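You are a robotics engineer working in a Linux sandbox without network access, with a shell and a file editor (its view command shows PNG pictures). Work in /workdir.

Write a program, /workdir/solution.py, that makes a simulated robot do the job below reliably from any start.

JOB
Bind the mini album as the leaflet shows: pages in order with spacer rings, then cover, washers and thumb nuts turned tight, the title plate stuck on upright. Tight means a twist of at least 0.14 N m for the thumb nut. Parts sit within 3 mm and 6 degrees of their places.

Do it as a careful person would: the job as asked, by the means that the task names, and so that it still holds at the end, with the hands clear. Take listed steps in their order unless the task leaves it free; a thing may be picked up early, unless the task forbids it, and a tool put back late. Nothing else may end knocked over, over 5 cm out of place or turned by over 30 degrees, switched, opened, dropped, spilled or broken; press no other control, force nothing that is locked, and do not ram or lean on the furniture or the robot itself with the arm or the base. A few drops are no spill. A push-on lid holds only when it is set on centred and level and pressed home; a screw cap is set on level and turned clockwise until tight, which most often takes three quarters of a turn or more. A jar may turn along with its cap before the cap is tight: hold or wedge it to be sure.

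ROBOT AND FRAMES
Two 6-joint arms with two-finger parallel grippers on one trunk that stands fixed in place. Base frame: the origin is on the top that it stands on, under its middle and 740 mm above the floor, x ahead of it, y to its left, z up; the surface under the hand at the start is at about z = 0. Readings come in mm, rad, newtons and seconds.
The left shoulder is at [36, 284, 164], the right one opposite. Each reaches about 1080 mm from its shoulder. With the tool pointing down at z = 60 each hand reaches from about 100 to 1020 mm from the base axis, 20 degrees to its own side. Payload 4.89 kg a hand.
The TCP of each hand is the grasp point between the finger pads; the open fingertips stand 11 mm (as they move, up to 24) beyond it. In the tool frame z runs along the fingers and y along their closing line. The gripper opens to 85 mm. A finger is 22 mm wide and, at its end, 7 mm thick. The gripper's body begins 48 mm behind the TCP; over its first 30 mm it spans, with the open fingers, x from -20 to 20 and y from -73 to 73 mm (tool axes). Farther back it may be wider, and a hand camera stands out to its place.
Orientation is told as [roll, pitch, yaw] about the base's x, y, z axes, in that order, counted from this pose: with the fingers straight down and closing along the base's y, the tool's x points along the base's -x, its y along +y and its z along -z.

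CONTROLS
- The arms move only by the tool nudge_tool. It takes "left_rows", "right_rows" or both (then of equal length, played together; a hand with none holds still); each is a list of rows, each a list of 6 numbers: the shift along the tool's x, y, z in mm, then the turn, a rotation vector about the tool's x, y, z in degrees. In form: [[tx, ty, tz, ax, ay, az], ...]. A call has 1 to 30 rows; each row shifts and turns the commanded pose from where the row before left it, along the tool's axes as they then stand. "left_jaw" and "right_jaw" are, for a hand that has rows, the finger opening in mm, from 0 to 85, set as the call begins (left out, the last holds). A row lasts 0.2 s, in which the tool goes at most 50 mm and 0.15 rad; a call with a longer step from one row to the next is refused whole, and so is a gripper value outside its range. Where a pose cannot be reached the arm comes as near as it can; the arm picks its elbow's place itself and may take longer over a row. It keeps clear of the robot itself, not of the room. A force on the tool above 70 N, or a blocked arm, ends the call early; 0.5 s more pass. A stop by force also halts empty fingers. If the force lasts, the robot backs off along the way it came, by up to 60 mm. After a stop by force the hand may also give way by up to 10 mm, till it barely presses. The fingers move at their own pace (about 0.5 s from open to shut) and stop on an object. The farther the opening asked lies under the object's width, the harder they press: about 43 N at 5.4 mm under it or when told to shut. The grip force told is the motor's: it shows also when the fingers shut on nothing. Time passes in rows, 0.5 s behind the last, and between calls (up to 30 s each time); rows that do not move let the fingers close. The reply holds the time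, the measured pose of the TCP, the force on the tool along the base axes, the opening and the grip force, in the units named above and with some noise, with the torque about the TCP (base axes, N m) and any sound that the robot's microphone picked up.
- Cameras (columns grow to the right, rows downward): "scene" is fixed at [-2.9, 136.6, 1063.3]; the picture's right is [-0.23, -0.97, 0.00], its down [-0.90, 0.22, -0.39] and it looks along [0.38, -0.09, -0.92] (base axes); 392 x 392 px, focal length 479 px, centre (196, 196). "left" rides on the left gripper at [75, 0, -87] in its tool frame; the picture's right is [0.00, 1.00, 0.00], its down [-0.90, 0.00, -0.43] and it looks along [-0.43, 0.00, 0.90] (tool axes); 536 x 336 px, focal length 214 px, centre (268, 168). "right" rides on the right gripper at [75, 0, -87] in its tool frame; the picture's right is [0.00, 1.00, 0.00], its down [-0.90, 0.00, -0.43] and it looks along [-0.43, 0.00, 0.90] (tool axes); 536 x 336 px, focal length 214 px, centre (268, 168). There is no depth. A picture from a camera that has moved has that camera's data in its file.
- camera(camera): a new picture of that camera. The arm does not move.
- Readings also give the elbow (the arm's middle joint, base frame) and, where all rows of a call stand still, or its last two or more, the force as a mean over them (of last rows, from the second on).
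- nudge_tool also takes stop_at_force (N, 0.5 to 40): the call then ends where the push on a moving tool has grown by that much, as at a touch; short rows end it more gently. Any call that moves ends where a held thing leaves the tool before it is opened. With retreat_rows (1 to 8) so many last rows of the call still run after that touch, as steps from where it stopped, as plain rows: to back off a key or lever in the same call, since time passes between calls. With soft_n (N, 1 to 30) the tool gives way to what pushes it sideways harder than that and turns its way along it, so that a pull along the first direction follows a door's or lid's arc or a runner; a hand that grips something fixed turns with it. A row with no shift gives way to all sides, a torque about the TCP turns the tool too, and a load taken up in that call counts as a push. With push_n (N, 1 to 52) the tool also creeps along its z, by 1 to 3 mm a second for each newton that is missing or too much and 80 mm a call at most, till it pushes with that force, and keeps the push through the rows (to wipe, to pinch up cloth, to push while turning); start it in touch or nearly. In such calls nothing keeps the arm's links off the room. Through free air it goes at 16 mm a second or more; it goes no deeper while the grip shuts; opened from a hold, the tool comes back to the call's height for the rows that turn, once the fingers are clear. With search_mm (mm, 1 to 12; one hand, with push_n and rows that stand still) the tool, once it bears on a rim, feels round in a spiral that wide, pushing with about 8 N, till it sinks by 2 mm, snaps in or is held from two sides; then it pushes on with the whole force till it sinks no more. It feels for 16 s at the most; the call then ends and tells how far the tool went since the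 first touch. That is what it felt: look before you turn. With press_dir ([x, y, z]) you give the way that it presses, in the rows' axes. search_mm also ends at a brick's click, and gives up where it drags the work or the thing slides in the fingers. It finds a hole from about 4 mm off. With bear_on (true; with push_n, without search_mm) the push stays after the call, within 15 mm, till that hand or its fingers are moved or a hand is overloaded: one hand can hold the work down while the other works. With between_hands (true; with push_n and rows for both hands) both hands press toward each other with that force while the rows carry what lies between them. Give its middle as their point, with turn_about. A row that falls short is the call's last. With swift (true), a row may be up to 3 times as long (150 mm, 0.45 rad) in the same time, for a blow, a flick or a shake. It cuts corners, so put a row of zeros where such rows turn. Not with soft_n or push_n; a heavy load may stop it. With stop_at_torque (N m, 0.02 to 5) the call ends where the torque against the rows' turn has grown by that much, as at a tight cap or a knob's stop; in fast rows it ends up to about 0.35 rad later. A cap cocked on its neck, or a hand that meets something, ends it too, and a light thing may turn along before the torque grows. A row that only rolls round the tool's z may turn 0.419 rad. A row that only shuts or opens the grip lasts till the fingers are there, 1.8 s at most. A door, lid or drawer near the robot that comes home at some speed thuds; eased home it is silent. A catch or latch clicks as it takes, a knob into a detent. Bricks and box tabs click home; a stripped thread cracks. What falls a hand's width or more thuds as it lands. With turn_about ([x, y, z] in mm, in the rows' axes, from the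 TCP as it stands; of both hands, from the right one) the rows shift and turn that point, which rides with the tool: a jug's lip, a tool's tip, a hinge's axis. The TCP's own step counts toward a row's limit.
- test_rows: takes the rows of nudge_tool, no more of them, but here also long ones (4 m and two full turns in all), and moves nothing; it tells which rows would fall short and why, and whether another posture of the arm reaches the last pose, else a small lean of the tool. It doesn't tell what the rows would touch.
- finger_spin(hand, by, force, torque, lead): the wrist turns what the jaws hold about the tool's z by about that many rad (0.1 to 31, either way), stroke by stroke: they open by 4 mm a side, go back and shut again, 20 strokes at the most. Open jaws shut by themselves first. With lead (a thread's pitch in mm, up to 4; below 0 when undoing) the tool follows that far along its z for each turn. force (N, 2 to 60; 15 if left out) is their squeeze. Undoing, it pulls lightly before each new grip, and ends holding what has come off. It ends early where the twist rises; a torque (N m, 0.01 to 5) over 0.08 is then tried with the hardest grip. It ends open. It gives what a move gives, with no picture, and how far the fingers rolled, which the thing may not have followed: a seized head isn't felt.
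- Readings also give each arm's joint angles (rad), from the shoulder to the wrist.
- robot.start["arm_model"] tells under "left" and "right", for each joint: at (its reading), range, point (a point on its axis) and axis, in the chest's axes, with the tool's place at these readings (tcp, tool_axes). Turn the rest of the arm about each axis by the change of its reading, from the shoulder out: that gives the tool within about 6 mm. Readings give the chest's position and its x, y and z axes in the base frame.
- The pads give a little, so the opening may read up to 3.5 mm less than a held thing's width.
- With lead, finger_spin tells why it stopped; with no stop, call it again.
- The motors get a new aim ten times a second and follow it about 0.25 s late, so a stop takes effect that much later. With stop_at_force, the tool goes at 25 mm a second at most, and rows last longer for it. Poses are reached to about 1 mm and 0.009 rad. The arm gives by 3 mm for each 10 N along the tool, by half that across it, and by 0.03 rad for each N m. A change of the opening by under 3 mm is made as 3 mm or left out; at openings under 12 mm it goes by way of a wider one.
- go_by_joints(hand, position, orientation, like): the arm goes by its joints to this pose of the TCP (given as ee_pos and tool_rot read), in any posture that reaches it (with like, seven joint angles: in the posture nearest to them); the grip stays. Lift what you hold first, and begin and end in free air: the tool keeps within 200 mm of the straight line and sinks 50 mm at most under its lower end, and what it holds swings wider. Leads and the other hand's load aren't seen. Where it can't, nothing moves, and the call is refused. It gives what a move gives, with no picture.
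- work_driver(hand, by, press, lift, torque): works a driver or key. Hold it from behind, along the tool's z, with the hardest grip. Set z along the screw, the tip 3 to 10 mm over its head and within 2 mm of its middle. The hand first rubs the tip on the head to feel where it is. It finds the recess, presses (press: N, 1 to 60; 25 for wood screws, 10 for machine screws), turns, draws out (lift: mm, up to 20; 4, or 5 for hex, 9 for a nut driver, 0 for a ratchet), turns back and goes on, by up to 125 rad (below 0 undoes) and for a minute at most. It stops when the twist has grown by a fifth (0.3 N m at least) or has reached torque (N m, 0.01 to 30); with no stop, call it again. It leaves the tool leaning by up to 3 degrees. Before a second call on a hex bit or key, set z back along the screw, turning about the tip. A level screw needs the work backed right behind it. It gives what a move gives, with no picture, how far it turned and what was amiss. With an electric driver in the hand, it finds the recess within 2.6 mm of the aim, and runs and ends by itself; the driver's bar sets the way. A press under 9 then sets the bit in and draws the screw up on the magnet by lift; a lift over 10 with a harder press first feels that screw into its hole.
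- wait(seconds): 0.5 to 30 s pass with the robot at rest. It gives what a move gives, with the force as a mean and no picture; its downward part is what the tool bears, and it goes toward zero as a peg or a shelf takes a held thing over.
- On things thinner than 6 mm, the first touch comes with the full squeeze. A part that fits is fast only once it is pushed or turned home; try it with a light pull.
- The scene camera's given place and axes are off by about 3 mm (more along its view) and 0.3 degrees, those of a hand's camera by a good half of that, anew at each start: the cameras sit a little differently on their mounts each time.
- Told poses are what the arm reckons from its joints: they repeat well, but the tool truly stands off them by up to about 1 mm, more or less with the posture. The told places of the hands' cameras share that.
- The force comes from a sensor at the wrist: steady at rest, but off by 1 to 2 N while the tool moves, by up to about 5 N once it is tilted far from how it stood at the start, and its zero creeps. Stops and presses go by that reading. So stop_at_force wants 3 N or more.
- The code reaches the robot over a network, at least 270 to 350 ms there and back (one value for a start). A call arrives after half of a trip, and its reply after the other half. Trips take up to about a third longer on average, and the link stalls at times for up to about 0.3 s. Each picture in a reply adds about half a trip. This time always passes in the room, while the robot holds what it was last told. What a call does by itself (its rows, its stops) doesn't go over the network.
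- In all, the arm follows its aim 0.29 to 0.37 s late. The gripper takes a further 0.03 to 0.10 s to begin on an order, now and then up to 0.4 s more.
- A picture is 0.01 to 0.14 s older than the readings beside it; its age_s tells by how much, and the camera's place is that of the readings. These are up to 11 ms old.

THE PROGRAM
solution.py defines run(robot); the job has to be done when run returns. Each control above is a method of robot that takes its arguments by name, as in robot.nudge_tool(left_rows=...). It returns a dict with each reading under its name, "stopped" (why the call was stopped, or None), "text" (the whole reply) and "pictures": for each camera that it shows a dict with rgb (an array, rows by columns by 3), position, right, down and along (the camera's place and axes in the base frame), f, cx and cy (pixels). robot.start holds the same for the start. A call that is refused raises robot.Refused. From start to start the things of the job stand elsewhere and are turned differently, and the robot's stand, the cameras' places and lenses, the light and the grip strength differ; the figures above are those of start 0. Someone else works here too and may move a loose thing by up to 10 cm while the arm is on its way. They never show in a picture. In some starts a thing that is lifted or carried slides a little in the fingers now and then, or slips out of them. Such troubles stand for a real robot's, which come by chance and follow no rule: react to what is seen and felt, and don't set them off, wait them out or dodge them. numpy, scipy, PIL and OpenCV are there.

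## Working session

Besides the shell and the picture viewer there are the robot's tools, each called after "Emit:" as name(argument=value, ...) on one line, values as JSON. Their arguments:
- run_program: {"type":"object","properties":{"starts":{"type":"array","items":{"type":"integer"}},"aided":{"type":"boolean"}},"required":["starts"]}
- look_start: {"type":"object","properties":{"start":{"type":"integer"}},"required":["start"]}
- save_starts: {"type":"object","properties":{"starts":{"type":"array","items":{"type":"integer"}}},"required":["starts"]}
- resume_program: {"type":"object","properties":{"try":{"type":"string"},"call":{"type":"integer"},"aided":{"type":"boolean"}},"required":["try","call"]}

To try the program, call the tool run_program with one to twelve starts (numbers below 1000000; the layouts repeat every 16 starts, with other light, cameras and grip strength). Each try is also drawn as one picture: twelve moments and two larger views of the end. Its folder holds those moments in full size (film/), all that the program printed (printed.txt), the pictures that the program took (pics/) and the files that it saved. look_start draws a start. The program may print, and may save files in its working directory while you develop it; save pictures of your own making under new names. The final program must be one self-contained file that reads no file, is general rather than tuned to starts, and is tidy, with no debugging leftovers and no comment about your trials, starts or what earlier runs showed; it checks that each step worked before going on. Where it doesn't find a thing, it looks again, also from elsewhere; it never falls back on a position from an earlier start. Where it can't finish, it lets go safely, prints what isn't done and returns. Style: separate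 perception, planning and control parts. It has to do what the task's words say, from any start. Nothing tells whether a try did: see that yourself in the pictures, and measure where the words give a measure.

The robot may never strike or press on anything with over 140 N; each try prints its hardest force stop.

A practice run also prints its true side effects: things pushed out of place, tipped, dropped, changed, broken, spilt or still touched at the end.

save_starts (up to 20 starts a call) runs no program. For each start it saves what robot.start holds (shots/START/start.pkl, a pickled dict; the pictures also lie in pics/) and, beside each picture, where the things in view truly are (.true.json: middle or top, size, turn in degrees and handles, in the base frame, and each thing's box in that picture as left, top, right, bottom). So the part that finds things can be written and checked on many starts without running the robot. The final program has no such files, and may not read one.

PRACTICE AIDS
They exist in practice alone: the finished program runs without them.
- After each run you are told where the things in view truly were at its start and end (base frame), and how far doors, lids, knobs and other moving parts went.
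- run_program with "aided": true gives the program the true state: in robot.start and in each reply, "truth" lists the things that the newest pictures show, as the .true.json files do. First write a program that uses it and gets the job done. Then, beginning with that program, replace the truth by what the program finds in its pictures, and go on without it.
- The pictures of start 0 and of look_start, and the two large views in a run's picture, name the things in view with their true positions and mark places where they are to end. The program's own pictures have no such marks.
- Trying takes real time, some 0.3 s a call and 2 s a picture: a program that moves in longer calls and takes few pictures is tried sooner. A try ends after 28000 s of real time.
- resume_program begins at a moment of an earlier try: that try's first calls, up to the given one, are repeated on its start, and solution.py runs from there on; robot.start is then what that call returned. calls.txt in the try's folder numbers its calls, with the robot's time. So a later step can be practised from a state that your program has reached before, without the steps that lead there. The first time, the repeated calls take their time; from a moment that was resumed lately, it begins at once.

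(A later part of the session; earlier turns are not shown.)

```bash
cd /workdir && cat src/c_perception.py
```

```text
# ======================================================================================
# Perception: views and the camera's mount
# ======================================================================================

COLOURS = {"wood": (0.25, 0.40), "orange": (0.72, 0.94), "green": (-0.14, 0.85), "yellow": (0.21, 0.99),
           "purple": (0.44, -0.52), "dark": (0.18, 0.04), "cream": (0.11, 0.25)}     # log(R/G), log(G/B)


@dataclass
class Calibration:
    """How a hand camera's told pose relates to the arm's readings and to where it truly sits."""
    shift: np.ndarray = field(default_factory=lambda: np.zeros(3))
    mount: Pose = field(default_factory=Pose)
    done: bool = False


class View:
    """One picture of a hand camera, with the geometry to measure in it."""

    def __init__(self, picture, tcp, jaw, calibration):
        self.rgb = np.ascontiguousarray(picture["rgb"], np.uint8)
        self.tone = self.rgb.astype(np.float32)
        self.f = picture["f"]
        self.centre = np.array([picture["cx"], picture["cy"]]) - 0.5
        self.told = Pose(picture["position"], np.column_stack([picture[k] for k in ("right", "down", "along")]))
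        self.tcp, self.jaw, self.calibration = np.array(tcp, float), jaw, calibration

    @property
    def camera(self):
        return self.told @ self.calibration.mount + self.calibration.shift

    @property
    def tool(self):
        return self.told @ CAMERA_ON_TOOL.inv() + self.calibration.shift

    def project(self, points):
        local = self.camera.inv()(points)
        return self.centre + self.f * local[..., :2] / np.maximum(local[..., 2:], 1e-3)

    def rays(self, pixels):
        """Unit directions through pixels, in the camera's own axes."""
        rays = np.column_stack([(pixels - self.centre) / self.f, np.ones(len(pixels))])
        return rays / np.linalg.norm(rays, axis=1, keepdims=True)

    def free(self):
        """Mask of the pixels that the hand itself doesn't cover."""
        mask = np.full(self.rgb.shape[:2], 255, np.uint8)
        for side in (-1, 1):
            rims = [[(x, side * y, z) for x in (-half, half) for y in (inner, outer)]
                    for z, half, inner, outer in finger_sections(self.jaw)]
            for a, b in zip(rims, rims[1:]):
                corners = np.clip(self.project(self.tool(a + b)), -4000, 4000)
                cv2.fillConvexPoly(mask, cv2.convexHull(np.int32(corners.round())), 0)
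        mask[PALM_ROW:] = 0
        return cv2.erode(mask, np.ones((3, 3), np.uint8), borderValue=0)

    def shows(self, point):
        column, row = self.project(point).round().astype(int)
        return 0 <= row < self.free.shape[0] and 0 <= column < self.free.shape[1] and self.free[row, column] > 0

    def on_plane(self, pixels, z):
        """Where the rays through pixels meet a level plane."""
        camera = self.camera
        rays = self.rays(np.asarray(pixels, float)) @ camera.R.T
        return camera.p + rays * ((z - camera.p[2]) / np.minimum(rays[:, 2], -1e-3))[:, None]

    def colours(self):
        """Number of the nearest entry of COLOURS for each pixel."""
        red, green, blue = np.moveaxis(np.log(cv2.GaussianBlur(self.tone, None, 0.8) + 12), 2, 0)
        gaps = np.array([(red - green - a) ** 2 + (green - blue - b) ** 2 for a, b in COLOURS.values()])
        is_dim = green < np.median(green[self.free > 0]) - 0.1
        gaps[list(COLOURS).index("dark")] += ~is_dim
        gaps[list(COLOURS).index("cream")] += is_dim
        return gaps.argmin(0)

    def sample(self, image, pixels, how=cv2.INTER_LINEAR):
        return cv2.remap(image, np.float32(pixels), None, how)


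def match_views(views):
    """Feature matches between all pairs of views, as (view numbers, rays) for either end."""
    sift = cv2.SIFT_create(contrastThreshold=0.015, enable_precise_upscale=True)
    found = []
    for view in views:
        grey = cv2.cvtColor(view.rgb, cv2.COLOR_RGB2GRAY)
        grey = np.uint8(np.clip(grey * (120.0 / max(np.median(grey), 20)), 0, 255))
        keys, looks = sift.detectAndCompute(grey, cv2.erode(view.free, np.ones((11, 11), np.uint8)))
        found.append((view.rays(np.array([k.pt for k in keys]).reshape(-1, 2)), looks))
    matches = []
    for i, j in itertools.combinations(range(len(views)), 2):
        (rays_i, looks_i), (rays_j, looks_j) = found[i], found[j]
        if min(len(rays_i), len(rays_j)) > 5:
            matches += [(i, j, *rays_i[a.queryIdx], *rays_j[a.trainIdx])
                        for a, b in cv2.BFMatcher().knnMatch(looks_i, looks_j, k=2) if a.distance < 0.7 * b.distance]
    matches = np.array(matches).reshape(-1, 8)
    return (matches[:, 0].astype(int), matches[:, 2:5]), (matches[:, 1].astype(int), matches[:, 5:8])


def crossing(o1, d1, o2, d2):
    """For pairs of rays: their gap, the sine of their angle, and how far along each they pass one another."""
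    normal = np.cross(d1, d2)
    sine = np.linalg.norm(normal, axis=1) + 1e-9
    range1, range2 = [(np.cross(o2 - o1, d) * normal).sum(1) / sine ** 2 for d in (d2, d1)]
    return ((o2 - o1) * normal).sum(1) / sine, sine, range1, range2


def calibrate(views):
    """Find the camera's mount that makes matched rays meet; tells whether that worked."""
    ends = match_views(views)
    places, axes = np.array([v.told.p for v in views]), np.array([v.told.R for v in views])

    def misses(x, keep):
        (o1, d1), (o2, d2) = [(places[n[keep]] + axes[n[keep]] @ x[:3],
                               np.einsum("nij,nj->ni", axes[n[keep]], rays[keep] @ spin(x[3:]).T)) for n, rays in ends]
        gap, sine, range1, range2 = crossing(o1, d1, o2, d2)
        pixels = gap / (np.hypot(range1, range2) + 1) * views[0].f
        return pixels, sine, np.minimum(range1, range2), o1[:, 2] + d1[:, 2] * range1

    x = np.zeros(6)
    for limit in (5.0, 1.0):
        pixels, sine, distance, height = misses(x, slice(None))
        keep = (abs(pixels) < limit) & (sine > 0.15) & (distance > 80) & (height > -15) & (height < 280)
        if keep.sum() < 150:
            return False
        x = least_squares(lambda y: np.r_[misses(y, keep)[0], y[:3] / 12, y[3:] / 0.02], x,
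                          loss="cauchy", f_scale=limit / 5, x_scale=[1, 1, 1, 0.004, 0.004, 0.004]).x
    calibration = views[0].calibration
    calibration.shift = calibration.shift + np.mean([v.tcp - v.tool.p for v in views], axis=0)
    calibration.mount, calibration.done = Pose(x[:3], spin(x[3:])), True
    return True


# ======================================================================================
# Perception: fitting a part's edges to pictures
# ======================================================================================

FAINT_EDGE = 0.025      # relative change per pixel below which an edge counts as grain


@dataclass(eq=False)
class Sighting:
    """A part's measured pose, and the share of each edge group that the pictures bear out."""
    kind: Kind
    pose: Pose
    shares: dict = field(default_factory=dict)
    seen: float = 0.0           # how much of the part lay in view, summed over the pictures

    @property
    def middle(self):
        return self.pose((0, 0, self.kind.size[2] / 2))

    @property
    def is_level(self):
        return self.pose.tilt < 10

    @property
    def score(self):
        return float(np.mean(list(self.shares.values()))) if self.shares else 0.0


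def measure_edges(view, kind, pose, span, skip):
    """Search across each of a part's edge samples for the picture's edge.

    Returns for the samples in view: their groups, the offsets (px), the edge strengths and how
    each offset changes with a small shift and turn of the part in its own axes.
    """
    placed = view.camera.inv() @ pose
    edges = kind.edges_seen_from(placed.inv().p)
    local = placed(edges["point"])
    depth = np.maximum(local[:, 2:], 1.0)
    pixels = view.centre + view.f * local[:, :2] / depth
    slopes = view.f / depth[:, None] * (placed.R.T[None, :, :2] - placed.R[2][None, :, None] * (local / depth)[:, None, :2])
    along = np.einsum("ni,nij->nj", edges["tangent"], slopes)
    along /= np.linalg.norm(along, axis=1, keepdims=True) + 1e-9
    across = along[:, ::-1] * [1, -1]
    across *= np.sign(np.einsum("ni,nij,nj->n", edges["normal"], slopes, across))[:, None]

    steps = np.arange(-math.ceil(2 * span) - 2, math.ceil(2 * span) + 3) / 2
    line = pixels[:, None] + steps[:, None] * across[:, None]
    free = view.sample(view.free, line, cv2.INTER_NEAREST) > 0
    inside = free[:, abs(steps) <= 1.5].all(1) & (edges["group"] != skip)
    left, middle, right = (view.sample(view.tone, line + s * along[:, None], cv2.INTER_CUBIC) for s in (-0.8, 0, 0.8))
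    profile = (left + middle + right) / 3
    fall = profile[:, :-2] - profile[:, 2:]
    change, sideways = np.linalg.norm(fall, axis=2), np.linalg.norm(left - right, axis=2)[:, 1:-1] / 1.6
    strength = change / (np.linalg.norm(profile.mean(1), axis=1)[:, None] + 30)
    strength *= (edges["contrast"][:, None] * fall.sum(2) >= 0) & free[:, 1:-1]

    before, here, after = strength[:, :-2], strength[:, 1:-1], strength[:, 2:]
    merit = here * (here >= before) * (here > after) / (1 + (steps[2:-2] / span) ** 2)
    pick = np.arange(len(edges)), merit.argmax(1)
    bend = np.maximum(2 * here[pick] - before[pick] - after[pick], 1e-6)
    offsets = steps[2:-2][pick[1]] + np.clip((after[pick] - before[pick]) / bend, -1, 1) / 4
    is_edge = (merit[pick] > 0) & (sideways < 0.7 * change)[:, 1:-1][pick]
    pull = np.einsum("nij,nj->ni", slopes, across)
    jacobian = np.hstack([pull, np.cross(edges["point"], pull)])
    return edges["group"][inside], offsets[inside], (here[pick] * is_edge)[inside], jacobian[inside]


def fit(kind, guess, views, slack, spans=(4, 3, 2, 2), skip=""):
    """Refine a part's pose; slack says how far it may be off along and about its own axes."""
    stiffness = 1 / np.maximum(np.r_[slack[:3], np.radians(slack[3:])], 1e-5) ** 2
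    pose = guess
    if not views:
        return Sighting(kind, guess)
    for span in (*spans, 2.5):
        groups, offsets, strengths, jacobian = map(
            np.concatenate, zip(*[measure_edges(view, kind, pose, span, skip) for view in views]))
        if len(groups) < 8:
            return Sighting(kind, guess)
        moved = guess.inv() @ pose
        moved = np.r_[moved.p, spin_vector(moved.R)]
        trust = np.clip(strengths / (3 * FAINT_EDGE), 0, 1) ** 2
        step = np.zeros(6)
        for scale in (span, span / 2, span / 3, span / 4):
            weights = trust / (1 + ((offsets - jacobian @ step) / scale) ** 2) ** 2
            step = np.linalg.solve((jacobian.T * weights) @ jacobian + np.diag(stiffness),
                                   (jacobian.T * weights) @ offsets - stiffness * moved)
        pose = pose @ Pose(step[:3], spin(step[3:]))
    tolerance = 0.8 + kind.waviness * np.linalg.norm(jacobian[:, :3], axis=1)
    agrees = (abs(offsets - jacobian @ step) < tolerance) & (strengths > FAINT_EDGE)
    shares = {str(g): float(agrees[groups == g].mean()) for g in set(groups) if (groups == g).sum() >= 6}
    return Sighting(kind, pose, shares, len(groups) / sum(map(len, kind.edges)))


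# ======================================================================================
# Perception: finding things
# ======================================================================================

def colour_blobs(view, kind, top):
    """Places and headings of patches that have a kind's colour and about its size at a height."""
    mask = np.uint8(is_coloured(view, kind.colour))
    if kind is PLATE:
        mask = cv2.morphologyEx(mask, cv2.MORPH_CLOSE, np.ones((3, 3), np.uint8))
    for contour in cv2.findContours(mask, cv2.RETR_LIST, cv2.CHAIN_APPROX_SIMPLE)[0]:
        if cv2.contourArea(cv2.convexHull(contour)) < 30:
            continue
        (x, y), (a, b), angle = cv2.minAreaRect(np.float32(view.on_plane(contour[:, 0], top)[:, :2]))
        if 0.65 < min(a, b) / kind.size[0] < 1.3 and 0.75 < max(a, b) / kind.size[1] < 1.2:
            yield np.array([x, y, top]), 0.0 if kind.is_round else wrap(angle + (90 if a > b else 0), 180)


def plan_view(view, image, middle, half, z, how=cv2.INTER_LINEAR):
    """An image of a view, redrawn as a level square seen from above: x by columns, y by rows, 1 mm each."""
    camera = view.camera.inv()
    lens = np.array([[view.f, 0, view.centre[0]], [0, view.f, view.centre[1]], [0, 0, 1]])
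    warp = lens @ np.column_stack([camera.R[:, 0], camera.R[:, 1], camera((middle[0] - half, middle[1] - half, z))])
    return cv2.warpPerspective(image, warp, (2 * half, 2 * half), flags=how | cv2.WARP_INVERSE_MAP)


def peaks(response, floor, view, middle, half, z):
    """Places of a plan's local maxima that the view doesn't see at too flat an angle."""
    rows, columns = np.nonzero((response > floor) & (response == cv2.dilate(response, np.ones((11, 11), np.uint8))))
    points = np.column_stack([middle[0] - half + columns, middle[1] - half + rows, np.full(len(rows), z)])
    return points[np.linalg.norm((points - view.camera.p)[:, :2], axis=1) < 1.6 * (view.camera.p[2] - z)]


def is_coloured(view, *names):
    return np.float32(np.isin(view.colours, [list(COLOURS).index(name) for name in names]) & (view.free > 0))


def dark_holes(view, middle, half, z):
    """Places where a small dark spot lies in a wood or brass coloured face."""
    light = np.log(np.maximum(plan_view(view, view.tone[..., :2].mean(2), middle, half, z, cv2.INTER_CUBIC), 0) + 12)
    light = cv2.GaussianBlur(light, None, 0.9)
    face = plan_view(view, is_coloured(view, "wood", "yellow", "cream"), middle, half, z)
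    around = [np.roll(light, (round(5.2 * math.sin(a)), round(5.2 * math.cos(a))), (0, 1))
              for a in np.arange(8) * np.pi / 4]
    return peaks((np.min(around, axis=0) - light) * (cv2.blur(face, (13, 13)) > 0.7), 0.09, view, middle, half, z)


def best_views(views, point, count=5):
    """The views that show a point from nearest by."""
    return sorted((v for v in views if v.shows(point)), key=lambda v: np.linalg.norm(v.camera.p - point))[:count]


def find_board(views):
    """The board's pose, found from the back cover that is fixed on it; None if it isn't seen."""
    guesses = [flat(p - (0, 0, BACK.size[2]), yaw) @ BACK_ON_BOARD.inv()
               for view in views for p, yaw in colour_blobs(view, BACK, BOARD.size[2] + BACK.size[2])]
    fits = [fit(BOARD, guess, views, (10, 10, 0, 0, 0, 3), spans=(9, 6, 4, 2)) for guess in guesses]
    best = max(fits, key=lambda s: s.score * min(s.seen, 0.4), default=None)
    return best.pose if best and best.score > 0.6 and best.seen > 0.25 else None


def refine_board(board, views):
    """The board's heading from its long edges, and its place from the crisper outline of the back cover."""
    board = fit(BOARD, board, views, (10, 10, 0, 0, 0, 3)).pose
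    back = fit(BACK, board @ BACK_ON_BOARD, best_views(views, board.p, 8), (3, 3, 0, 0, 0, 0))
    return back.pose @ BACK_ON_BOARD.inv()


def surface_height(board, point):
    """Height of the board or of the table under a point."""
    x, y, _ = board.inv()(point)
    return board.p[2] + BOARD.size[2] * (abs(x) < BOARD.size[0] / 2 and abs(y) < BOARD.size[1] / 2)


def behind_leaflet(board, view, point):
    """Whether the leaflet, with its drawings of the parts, is what a view shows at a point."""
    eye, far = board.inv()([view.camera.p, point])
    ahead = [(p[0] - LEAFLET_FOOT) * LEAFLET_HEIGHT - p[2] * LEAFLET_RUN for p in (eye, far)]
    if ahead[0] >= 0 or ahead[1] <= 0:
        return False
    return abs((eye + (far - eye) * ahead[0] / (ahead[0] - ahead[1]))[1]) < LEAFLET_HALF_WIDTH + 3


def is_upright(plate, views):
    """Whether the title reads upright in the plate's frame: its tall letters leave the top band lighter."""
    grid = np.stack(np.meshgrid(np.arange(-7, 7.1, 0.5), np.arange(-21, 21.1, 0.5), [PLATE.size[2]], indexing="ij"), -1)
    light = sum(view.sample(view.tone, view.project(plate(grid[:, :, 0]))).mean((1, 2)) for view in views)
    return light[17:22].mean() > light[7:12].mean()


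def fit_flat_part(kind, yaw, place, floor, views):
    """Best fit of a part that lies on the floor or on a pedestal, either way round."""
    yaws = [yaw] if kind.is_round or kind is PLATE else [yaw, yaw + 180]
    slack = (6, 6, 4, 0, 0, 0 if kind.is_round else 8)
    best = max((fit(kind, flat((*place[:2], floor + lift), a), views, slack, spans=(6, 4, 3, 2))
                for lift in (PEDESTAL, 0) for a in yaws), key=lambda s: s.score)
    if kind is PLATE and not is_upright(best.pose, views):
        best.pose = best.pose @ flat((0, 0, 0), 180)
    return best


def fit_lying_disc(place, floor, views):
    """Best fit of a ring or a nut that lies on its face with its hole at a place."""
    return max((fit(kind, flat((*place[:2], floor)), views, (3, 3, 3, 0, 0, 0)) for kind in (RING, NUT)),
               key=lambda s: s.score)


def fit_tilted_disc(place, floor, views):
    """Best fit of a ring or a nut that leans on something or stands on its rim, with its hole at a place."""
    axes = [(45, heading) for heading in range(0, 360, 60)] + [(90, heading) for heading in range(0, 360, 40)]
    fits = [fit(kind, flat(place, heading) @ Pose(R=turn("y", tilt)) @ Pose((0, 0, -kind.size[2])),
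                views, (5, 5, 5, 25, 25, 0), spans=(4, 3)) for kind in (RING, NUT) for tilt, heading in axes]
    fits = [fit(s.kind, s.pose, views, (3, 3, 3, 15, 15, 0)) for s in sorted(fits, key=lambda s: -s.score)[:4]]
    return max(fits, key=lambda s: s.score * (1 < s.middle[2] - floor < s.kind.size[0]))


def fit_again(part, views, spans=(4, 3, 2, 2)):
    """A part's pose measured anew near where it was seen."""
    lean = 15 * (not part.is_level)
    return fit(part.kind, part.pose, views, (4, 4, 1 + lean / 5, lean, lean, 4 * (not part.kind.is_round)), spans)


def fit_in_hand(kind, hold, view):
    """Where a held part sits in the tool's frame, given about where it should."""
    part = fit(kind, view.tool @ hold, [view], (2, 2, 0, 0, 0, 0 if kind.is_round else 0.5), spans=(5, 3, 2, 2))
    part.pose = view.tool.inv() @ part.pose
    return part


def covers(sighting, point, margin=0.0):
    """Whether a point lies over a part's footprint."""
    x, y, _ = sighting.pose.inv()((*point[:2], sighting.pose.p[2]))
    size = sighting.kind.size
    if sighting.kind.is_round:
        return math.hypot(x, y) < size[0] / 2 + margin
    return abs(x) < size[0] / 2 + margin and abs(y) < size[1] / 2 + margin


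def is_sure(sighting, least=0.6):
    return sighting.score > least and sighting.seen > 0.6 and min(sighting.shares.values()) > least - 0.2


def clusters(points, reach=5.0):
    """Middles and sizes of the groups that points form, the largest first."""
    groups = []
    for near in sorted(np.linalg.norm(points[:, None] - points, axis=2) < reach, key=lambda row: -row.sum()):
        middle = points[near].mean(0)
        if all(np.linalg.norm(middle - other) > reach for other, _ in groups):
            groups.append((middle, near.sum()))
    return groups


def find_parts(views, board, kinds, middle, half, known=(), tilted=False):
    """Loose parts of some kinds in a square around a point, apart from the known things."""
    found = []
    top = board.p[2] + BOARD.size[2]

    def witnesses(point):
        return best_views([v for v in views if not behind_leaflet(board, v, point)], point)

    def is_new(point):
        return max(abs(point[:2] - middle[:2])) < half and not any(covers(s, point, 2) for s in [*known, *found])

    def accept(sightings, least):
        for sighting in sorted(sightings, key=lambda s: -s.score):
            if is_sure(sighting, least) and is_new(sighting.middle):
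                found.append(sighting)

    def fits(fit_part, places):
        return [fit_part(p, surface_height(board, p), witnesses(p)) for p in places if is_new(p) and witnesses(p)]

    for kind, view in itertools.product([k for k in LOOSE_KINDS if k in kinds and k.colour], views):
        for place, yaw in colour_blobs(view, kind, top + PEDESTAL / 2 + kind.rise):
            if not behind_leaflet(board, view, place):
                accept(fits(functools.partial(fit_flat_part, kind, yaw), [place]), 0.55)
    if RING not in kinds and NUT not in kinds:
        return found

    holes = [(view.camera.p, spot) for view in views for spot in dark_holes(view, middle, half + 20, top + 5)
             if is_new(spot) and not behind_leaflet(board, view, spot - (0, 0, top + 5))]
    eyes, spots = np.reshape(holes, (-1, 2, 3)).transpose(1, 0, 2)
    rays = (spots - eyes) / np.linalg.norm(spots - eyes, axis=1, keepdims=True)
    heights = np.array([surface_height(board, spot) + 9 for spot in spots])
    groups = clusters(eyes + rays * ((heights - eyes[:, 2]) / rays[:, 2])[:, None])[:80]
    accept(fits(fit_lying_disc, [place for place, votes in groups if len(witnesses(place)) <= 3 * votes]), 0.6)
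    if tilted:
        i, j = np.nonzero(np.triu(np.linalg.norm(spots[:, None] - spots, axis=2) < 25, 1))
        gap, sine, along, _ = crossing(eyes[i], rays[i], eyes[j], rays[j])
        groups = clusters((eyes[i] + rays[i] * along[:, None])[(abs(gap) < 2) & (sine > 0.15)])
        accept(fits(fit_tilted_disc, [p for p, _ in groups if 4 < p[2] - surface_height(board, p) < 18]), 0.6)
    return found
```

```bash
cd /workdir && cat src/d_planning.py src/e_control.py
```

```text
# ======================================================================================
# Planning: free space
# ======================================================================================

TRAVEL_HEIGHT = 122.0       # TCP height at which the fingers and their load clear the posts
JAW_ROOM = 11.0             # how much wider than a part the fingers stand around it


@dataclass
class Block:
    """An upright obstacle whose footprint is a rectangle with rounded corners."""
    pose: Pose
    half: tuple
    top: float
    radius: float = 0.0
    margin: float = 5.0         # the room that the hand likes to leave around it
    is_certain: bool = True

    def distance(self, points):
        """How far beside it the nearest of those points stays that don't pass over it."""
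        beyond = abs(self.pose.inv()(points[points[:, 2] < self.top + 0.5])[:, :2]) - self.half + self.radius
        gaps = np.linalg.norm(np.maximum(beyond, 0), axis=1) + np.minimum(beyond.max(1), 0) - self.radius
        return gaps.min(initial=np.inf)


def block_around(part):
    half = np.array(part.kind.size[:2]) / 2
    top = part.middle[2] + (part.kind.size[2] / 2 if part.is_level else half[0] + 1)
    return Block(flat(part.middle, part.pose.yaw), half, top, radius=half[0] * part.kind.is_round)


@functools.lru_cache
def hand_points(jaw):
    """Points on the fingers, the gripper's body, the camera and the wrist, in the tool's frame."""
    def grid(xs, ys, z):
        return [(x, y, z) for x in xs for y in ys]

    points = []
    for z, half, inner, outer in finger_sections(jaw)[:-1]:
        points += grid(np.linspace(-half, half, 5), (-outer, -inner, inner, outer), z)
    points += grid((-20, 0, 20), np.linspace(-73, 73, 7), -48) + grid((50, 75, 102), (-25, 0, 25), -66)
    points += [(radius * math.cos(a), radius * math.sin(a), z)
               for radius, z in ((45, -78), (66, -190)) for a in np.arange(12) * np.pi / 6]
    return np.array(points)


def lowest_point(pose, jaw):
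    return pose(hand_points(jaw))[:, 2].min()


class Layout:
    """What is known of the workplace: the board, what stands around it, and the loose parts."""

    def __init__(self, board):
        self.board = board
        self.loose = []
        self.back = Sighting(BACK, board @ BACK_ON_BOARD)
        self.fixtures = [Block(board, np.array(BOARD.size[:2]) / 2, BOARD.size[2], margin=3),
                         Block(self.back.pose, np.array(BACK.size[:2]) / 2 + 6, STUD_TOP + 4),
                         Block(board @ Pose((WALL_X + 200, 0, 0)), (200, 1000), 2000, margin=20)]
        for top in np.arange(10, LEAFLET_HEIGHT + 10, 10):
            depth = LEAFLET_RUN * (1 - (top - 10) / LEAFLET_HEIGHT)
            self.fixtures.append(Block(board @ Pose((LEAFLET_FOOT + LEAFLET_RUN - depth / 2, 0, 0)),
                                       (depth / 2, LEAFLET_HALF_WIDTH), top, margin=10))
        for side in (-1, 1):        # other people's things lie beside the board
            self.fixtures.append(Block(board @ Pose((0, side * 500, 0)), (220, 135), 120, margin=10, is_certain=False))

    def add(self, parts):
        self.loose += parts
        self.fixtures += [Block(p.pose, np.array(p.kind.size[:2]) / 2 - 3, p.pose.p[2] - 1) for p in parts
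                          if p.is_level and p.pose.p[2] > surface_height(self.board, p.pose.p) + PEDESTAL / 2]

    def obstacles(self, without=None):
        fixtures = [b for b in self.fixtures if without is None or apart(b.pose.p, without.pose.p) > 5]
        return fixtures + [block_around(p) for p in self.loose if p is not without]

    @property
    def home(self):
        return tool((*self.board.p[:2], 170))

    def route(self, start, goal):
        """Up, across and down again, keeping in front of the leaflet on the way."""
        ends = [pose.at_height(max(pose.p[2], TRAVEL_HEIGHT)) for pose in (start, goal)]
        gates = [pose + self.board.R[:, 0] * min(0, LEAFLET_FOOT - 25 - self.board.inv()(pose.p)[0]) for pose in ends]
        return [ends[0], *gates, ends[1], goal]


def crowding(pose, jaw, blocks):
    """How badly the hand would be hemmed in at a pose; infinite where it would touch something."""
    points, cost = pose(hand_points(jaw)), 0.0
    for block in blocks:
        distance = block.distance(points)
        if distance < 0.7 and block.is_certain:
            return math.inf
        cost += max(0.0, 1 - distance / block.margin) * (10 if block.is_certain else 1)
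    return cost


# ======================================================================================
# Planning: where to look from, how to grasp, where to set down
# ======================================================================================

# Views of the workplace: x and y of the target on the board, distance, yaw, lean, roll.
ALBUM_ORBIT = [(0, 0, 300, 0, 0, 0), (10, 0, 200, -60, 0, 0), (10, 0, 200, -120, 0, 0), (10, 0, 210, 0, -25, 0),
               (10, 0, 200, 0, 0, 20), (10, 0, 200, 0, 15, -20), (10, 0, 200, 60, 0, 0), (10, 0, 200, 120, 0, 0),
               (-20, 250, 310, 90, 15, 0)]
SURVEY = [ALBUM_ORBIT[0], (-170, 0, 300, 0, -25, 0), (-170, -170, 300, -20, -25, 0), (-20, -250, 310, -90, 15, 0),
          (150, -260, 320, -60, 15, 0), *ALBUM_ORBIT[1:-1], (-150, 200, 320, 120, 15, 0), ALBUM_ORBIT[-1],
          (150, 260, 320, 60, 15, 0)]
SECOND_SURVEY = [(x, y, 240, yaw, lean, 0) for x, y, yaw, lean in (
    (100, 130, 0, 0), (110, 300, 45, 10), (220, 290, 80, 10), (-30, 330, 30, -10), (-130, 230, 0, -30),
    (-230, 130, 0, -35), (-90, 80, 0, -10), (-220, -40, 0, -30), (-90, -100, 0, -10), (-200, -200, -20, -25),
    (-60, -300, -45, 0), (110, -300, -60, 10), (220, -290, -80, 10), (100, -130, 0, 0), (90, 0, 0, 0))]
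OVERVIEWS = [tool((380, 40, 320)), tool((380, 160, 340)), tool((380, -80, 340)), tool((450, 40, 380), lean=10)]


def look_pose(target, distance, yaw=0.0, lean=0.0, roll=0.0):
    """Tool pose whose camera has a point in the clear part of its picture."""
    R = tool((0, 0, 0), yaw, lean, roll).R
    return Pose(np.asarray(target) - R @ (CAMERA_ON_TOOL.p + distance * CLEAR_GAZE), R)


def survey_poses(board, views):
    return [look_pose(board((x, y, BOARD.size[2])), *rest) for x, y, *rest in views]


def search_poses(layout, point):
    """Poses with room for the hand from which the surroundings of a point are seen."""
    target = (*point[:2], BOARD.size[2])
    poses = [look_pose(target, 250, yaw, lean) for yaw, lean in
             ((-70, 10), (-35, -20), (0, 10), (0, -25), (35, -20), (70, 10), (115, 20))]
    return [pose for pose in poses if crowding(pose + (0, 0, -20), 85, layout.fixtures) < 1]


def album_poses(album, level):
    """Two poses from which the top of the stack is seen from almost straight above."""
    return [tool(album((30, y, max(level + 80, TRAVEL_HEIGHT))), album.yaw) for y in (28, -28)]


def park_pose(side, swing=0.0):
    """An arm's waiting pose, high up; a swing inward takes its shoulder out of the other arm's way."""
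    x, y, _ = turn("z", -swing) @ (430, -133, 0)
    sign = 1 if side == "left" else -1
    return tool((60 + x, sign * (420 + y), 600), -sign * swing)


def swings_into_wall(side, pose):
    """Whether the right arm would have to fold so far that its elbow meets the wall behind it."""
    return side == "right" and apart(pose((0, 0, -242)), (60, -420)) < 430


@dataclass(eq=False)
class Grasp:
    """A way to take a part: the tool's yaw and lean, and how far toward the camera the part lies in the fingers."""
    part: Sighting
    floor: float
    yaw: float
    lean: float = 0.0
    shift: float = 0.0

    @property
    def opening(self):
        return self.part.kind.grip_width + JAW_ROOM

    @property
    def pose(self):
        kind, part = self.part.kind, self.part
        yaw = self.yaw if kind.is_round else self.yaw + wrap(part.pose.yaw + 90 - self.yaw, 180)
        middle = tool(part.pose((kind.grip_x, 0, kind.size[2] / 2)), yaw, self.lean)
        pose = middle @ Pose((-self.shift, 0, 0))
        tips = max((part.pose.p[2] if part.is_level else self.floor) + kind.grip_tips, self.floor + 1.3)
        return pose @ Pose((0, 0, (tips - lowest_point(pose, kind.grip_width)) / pose.R[2, 2]))

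    @property
    def hold(self):
        """The part's pose in the tool's frame; a round part that lies level is counted as turned with the tool."""
        part = self.part
        return self.pose.inv() @ (flat(part.pose.p, self.yaw) if part.kind.is_round and part.is_level else part.pose)

    @property
    def suits_album(self):
        """A ring has to sit toward the pads' front edge, which else would meet the page's photo."""
        is_centred = 1 <= self.shift <= 4 if self.part.kind is RING else self.shift == 0
        return is_centred and self.part.is_level and self.lean == 0

    def look_poses(self, is_cramped):
        return [self.pose @ Pose((0 if is_cramped else -45, 0, -95)), self.pose + (0, 0, 35)]


def plan_grasps(layout, part):
    """For each yaw and lean that leaves the hand room, the best grasp of a part; the best of all first."""
    if not part.kind.is_round:
        headings, shifts = [(wrap(part.pose.yaw + side), 0) for side in (90, -90)], (0,)
    elif part.is_level:
        leans = (0, -18, 18) if isinstance(part.kind, Cylinder) else (0,)
        headings = [(yaw, lean) for lean in leans for yaw in range(-150, 151, 30 if lean else 15)]
        shifts = (1.5, 4, -5, 6.5) if part.kind is RING else (0, -4, 4)
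    else:
        axis = math.degrees(math.atan2(part.pose.R[1, 2], part.pose.R[0, 2]))
        headings = [(wrap(axis + aside + about), 0) for aside in (0, -10, 10, -20, 20) for about in (0, 180)]
        shifts = range(-8, 9)
    blocks, floor, ranked = layout.obstacles(without=part), surface_height(layout.board, part.middle), []

    def cost(grasp):
        askew = 0 if part.is_level else 20 * abs(grasp.hold.R[1, 2])
        return (crowding(grasp.pose, grasp.opening, blocks) + abs(grasp.yaw - 1) / 60 + abs(grasp.lean) / 3
                + 0.7 * abs(grasp.shift) + 15 * (not grasp.suits_album) + askew)

    for yaw, lean in headings:
        ranked.append(min(((cost(g), g) for g in (Grasp(part, floor, yaw, lean, s) for s in shifts)), key=first))
    return [grasp for price, grasp in sorted(ranked, key=first) if price < math.inf]


def plan_set_downs(layout, grasp):
    """Tool poses that leave a held part lying flat: where it came from, or on a free spot of the board."""
    kind, hold = grasp.part.kind, grasp.hold
    if not isinstance(kind, Cylinder):
        return [grasp.pose]
    lean = min((0, -20, 20, -45), key=lambda a: max((tool((0, 0, 0), lean=a) @ hold).tilt, 35) + abs(a) / 10)
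    R, blocks, ranked = tool((0, 0, 0), lean=lean).R, layout.obstacles(), []
    lowest = min(lowest_point(Pose(R=R), kind.grip_width), (R @ hold.p)[2])
    for x, y in itertools.product(range(-110, 111, 20), range(-130, 131, 20)):
        spot = layout.board((x, y, BOARD.size[2] + 1))
        room = min(block.distance(spot[None]) for block in blocks)
        pose = Pose(spot - R @ hold.p, R).at_height(spot[2] - lowest)
        ranked.append((crowding(pose, grasp.opening, blocks) - min(room, 50) + math.hypot(x + 70, y) / 30, pose))
    return [pose for cost, pose in sorted(ranked, key=first)[:12] if cost < math.inf]


# ======================================================================================
# Control: one arm
# ======================================================================================

STILL = [0.0] * 6
MOST_ROWS = 30
GIVE = 0.25         # mm that the arm yields along the tool for each newton


class Mishap(Exception):
    """Something went wrong that another attempt may mend."""


class Arm:
    """Moves an arm through poses of the base frame, keeping track of its commanded pose."""

    def __init__(self, robot, side):
        self.robot, self.side, self.reply = robot, side, robot.start
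        self.aim = self.pose
        self.calibration = Calibration()

    def reading(self, name):
        return self.reply[f"{self.side}_{name}"]

    @property
    def pose(self):
        return Pose(self.reading("ee_pos"), Rotation.from_euler("xyz", self.reading("tool_rot")).as_matrix() @ FINGERS_DOWN)

    @property
    def opening(self):
        return self.reading("gripper_width")

    def look(self):
        picture = self.robot.camera(camera=self.side)["pictures"][self.side]
        return View(picture, self.pose.p, self.opening, self.calibration)

    def rows_along(self, path, step=45.0, swing=0.13):
        """Rows that lead through poses in straight lines; large turns go by way of yaw 0, not of 180."""
        rows, start = [], self.aim
        for goal in path:
            halfway = [tool((start.p + goal.p) / 2, (start.yaw + goal.yaw) / 2)] * (abs(start.yaw - goal.yaw) > 150)
            for end in halfway + [goal]:
                shift, twist = start.R.T @ (end.p - start.p), spin_vector(start.R.T @ end.R)
                count = math.ceil(max(np.linalg.norm(shift) / step, np.linalg.norm(twist) / swing) - 1e-6)
                rows += [np.r_[spin(twist * i / count).T @ shift / count, np.degrees(twist) / count].tolist()
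                         for i in range(count)]
                start = end
        return rows or [STILL]

    def can_reach(self, *path):
        if any(swings_into_wall(self.side, pose) for pose in path):
            return False
        try:
            reply = self.robot.test_rows(**{f"{self.side}_rows": self.rows_along(path, 400, 1.5)})
        except self.robot.Refused:
            return False
        return "every row is in reach" in reply["text"]

    def play(self, rows, jaw=None, **options):
        """Run rows; gives the reason if they were stopped."""
        if jaw is not None:
            options[f"{self.side}_jaw"] = float(np.clip(jaw, 0, 85))
        for n in range(0, len(rows), MOST_ROWS):
            self.reply = self.robot.nudge_tool(**{f"{self.side}_rows": rows[n:n + MOST_ROWS]}, **options)
            if self.reply["stopped"]:
                break
        return self.reply["stopped"]

    def give_up_move(self, reason):
        self.aim = self.pose
        raise Mishap(f"the {self.side} arm stopped: {reason}")

    def move(self, *path, jaw=None):
        """Go through poses where nothing is to be touched."""
        stop, goal = self.play(self.rows_along(path) + [STILL], jaw), path[-1]
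        error, twist = self.pose.p - goal.p, spin_vector(self.pose.R @ goal.R.T)
        if stop or max(abs(error)) > 3 or max(abs(twist)) > 0.03:
            self.give_up_move(stop or "it fell short")
        gain = 0.2 * (np.linalg.norm(self.reading("ft_force")) < 2.5)
        self.aim = Pose(goal.p + gain * error, spin(gain * twist) @ goal.R)

    def lower(self, z, step=0.6, force=3.0):
        """Go straight down to a height, by steps that set the pace; tells whether something was touched."""
        if z > self.aim.p[2]:
            return False
        stop = self.play(self.rows_along([self.aim.at_height(z)], step), stop_at_force=force)
        if stop and "as much" not in stop:
            self.give_up_move(stop)
        self.aim = self.aim.at_height(self.pose.p[2] if stop else z)
        return bool(stop)

    def set_jaw(self, opening):
        if self.play([STILL] * 3, opening):
            self.aim = self.pose

    def push(self, rows, force):
        """Run rows that end where they began while bearing down with a force."""
        stop = self.play(rows, push_n=force)
        if stop:
            self.give_up_move(stop)
        self.aim = self.aim.at_height(self.pose.p[2] - GIVE * force)

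    def spin_nut(self, pitch):
        """Turn a nut clockwise stroke by stroke; tells whether it has come to bear."""
        self.reply = self.robot.finger_spin(hand=self.side, by=31, force=15, torque=0.2, lead=pitch)
        self.aim = self.pose
        return bool(self.reply["stopped"])


# ======================================================================================
# Control: handling the parts
# ======================================================================================

SEARCH_PATTERN = [(0, 0, 0)] + [(radius * math.cos(a), radius * math.sin(a), 0)
                                for radius, start in ((1.4, 0), (2.4, 30))
                                for a in np.radians(np.arange(start, 360, 60))]
THREAD_PITCH = 0.8
TIGHT_TWIST, FINAL_TWIST = 0.14, 0.19       # N m: what the job asks for, and what is aimed at
STICKING_FORCE = 20.0


def is_gripping(arm, kind):
    return abs(arm.opening - kind.grip_width) < 2


def take(arm, grasp):
    """Lower the open fingers around a part, close them and check that it is between them."""
    pose, kind = grasp.pose, grasp.part.kind
    arm.move(pose + (0, 0, kind.size[2] + 8))
    if arm.lower(pose.p[2], step=2.0, force=5) and arm.aim.p[2] > pose.p[2] + 1:
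        raise Mishap("the fingers met something on their way down")
    if kind is PLATE:
        arm.set_jaw(kind.grip_width + 4)
    arm.set_jaw(kind.grip_width - kind.squeeze)
    if not is_gripping(arm, kind):
        arm.set_jaw(grasp.opening)
        raise Mishap("the fingers didn't close on it")


def let_go(arm, kind):
    arm.set_jaw(kind.grip_width + 8)
    arm.move(arm.aim @ Pose((0, 0, -25)))


def wiggle(arm, radius):
    """Circle under a light push, so that a part caught on a post's shoulder drops over it."""
    t = np.arange(21)
    spiral = np.minimum(t / 18 * radius, (20 - t) / 2)[:, None] * np.column_stack([np.cos(0.9 * t), np.sin(0.9 * t)])
    arm.push([[*shift, 0, 0, 0, 0] for shift in np.diff(spiral, axis=0).tolist()], 2.5)


def check_grip(arm, kind):
    if not is_gripping(arm, kind):
        raise Mishap("it has left the fingers")


def find_studs(arm, kind, pose, height):
    """Feel the held part's holes onto the studs, whose ends it meets with the TCP at a height."""
    for offset in SEARCH_PATTERN:
        arm.move(arm.aim.at_height(height + 2.5), (pose + offset).at_height(height + 2.5))
        check_grip(arm, kind)
        if not arm.lower(height - 3.5):
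            return
    raise Mishap("its holes didn't find the studs")


def slide_down(arm, kind, shoulder, seat):
    """Slide the held part over the posts' shoulders and down to its seat, both given as TCP heights."""
    arm.lower(shoulder + 2, step=2.0, force=5)
    for radius in (0.8, 1.2, 1.5, 1.9, 1.2, 1.9):
        is_caught = (arm.lower(max(shoulder - 3.5, seat + 2)) or arm.lower(seat + 3.5, step=2.5, force=5)
                     or arm.lower(seat - 4, step=0.7))
        if not is_caught:
            raise Mishap("nothing was felt at its seat")
        if arm.aim.p[2] < min(seat + 1.5, (seat + shoulder) / 2):
            return
        check_grip(arm, kind)
        wiggle(arm, radius)
    raise Mishap("it stuck on the posts")


def twist_tight(arm, pose):
    """Grip a nut hard and turn it in small steps up to the final twist; gives the twist that it bore."""
    arm.move(pose @ Pose(R=turn("z", -45)), jaw=NUT.grip_width + JAW_ROOM)
    arm.set_jaw(0)
    twists = [0.0, 0.0]
    if is_gripping(arm, NUT):
        idle = arm.reading("torque")[2]
        while len(twists) < 36 and min(twists[-2:]) < FINAL_TWIST:
            degrees = 1.0 if twists[-1] > TIGHT_TWIST + 0.03 or len(twists) < 6 else 3.0
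            arm.play([[0, 0, 0, 0, 0, degrees], STILL])
            arm.aim = arm.aim @ Pose(R=turn("z", degrees))
            twists.append(arm.reading("torque")[2] - idle)
    arm.set_jaw(NUT.grip_width + JAW_ROOM)
    return max(map(min, zip(twists, twists[1:])))


def press_on(arm, pose):
    """Press with the shut fingertips, which meet the work with the tool at a pose."""
    arm.move(pose + (0, 0, 5))
    if not arm.lower(pose.p[2] - 3):
        raise Mishap("nothing was felt under the fingertips")
    arm.push([STILL] * 20, STICKING_FORCE)
    arm.move(arm.aim.at_height(pose.p[2] + 5))
```

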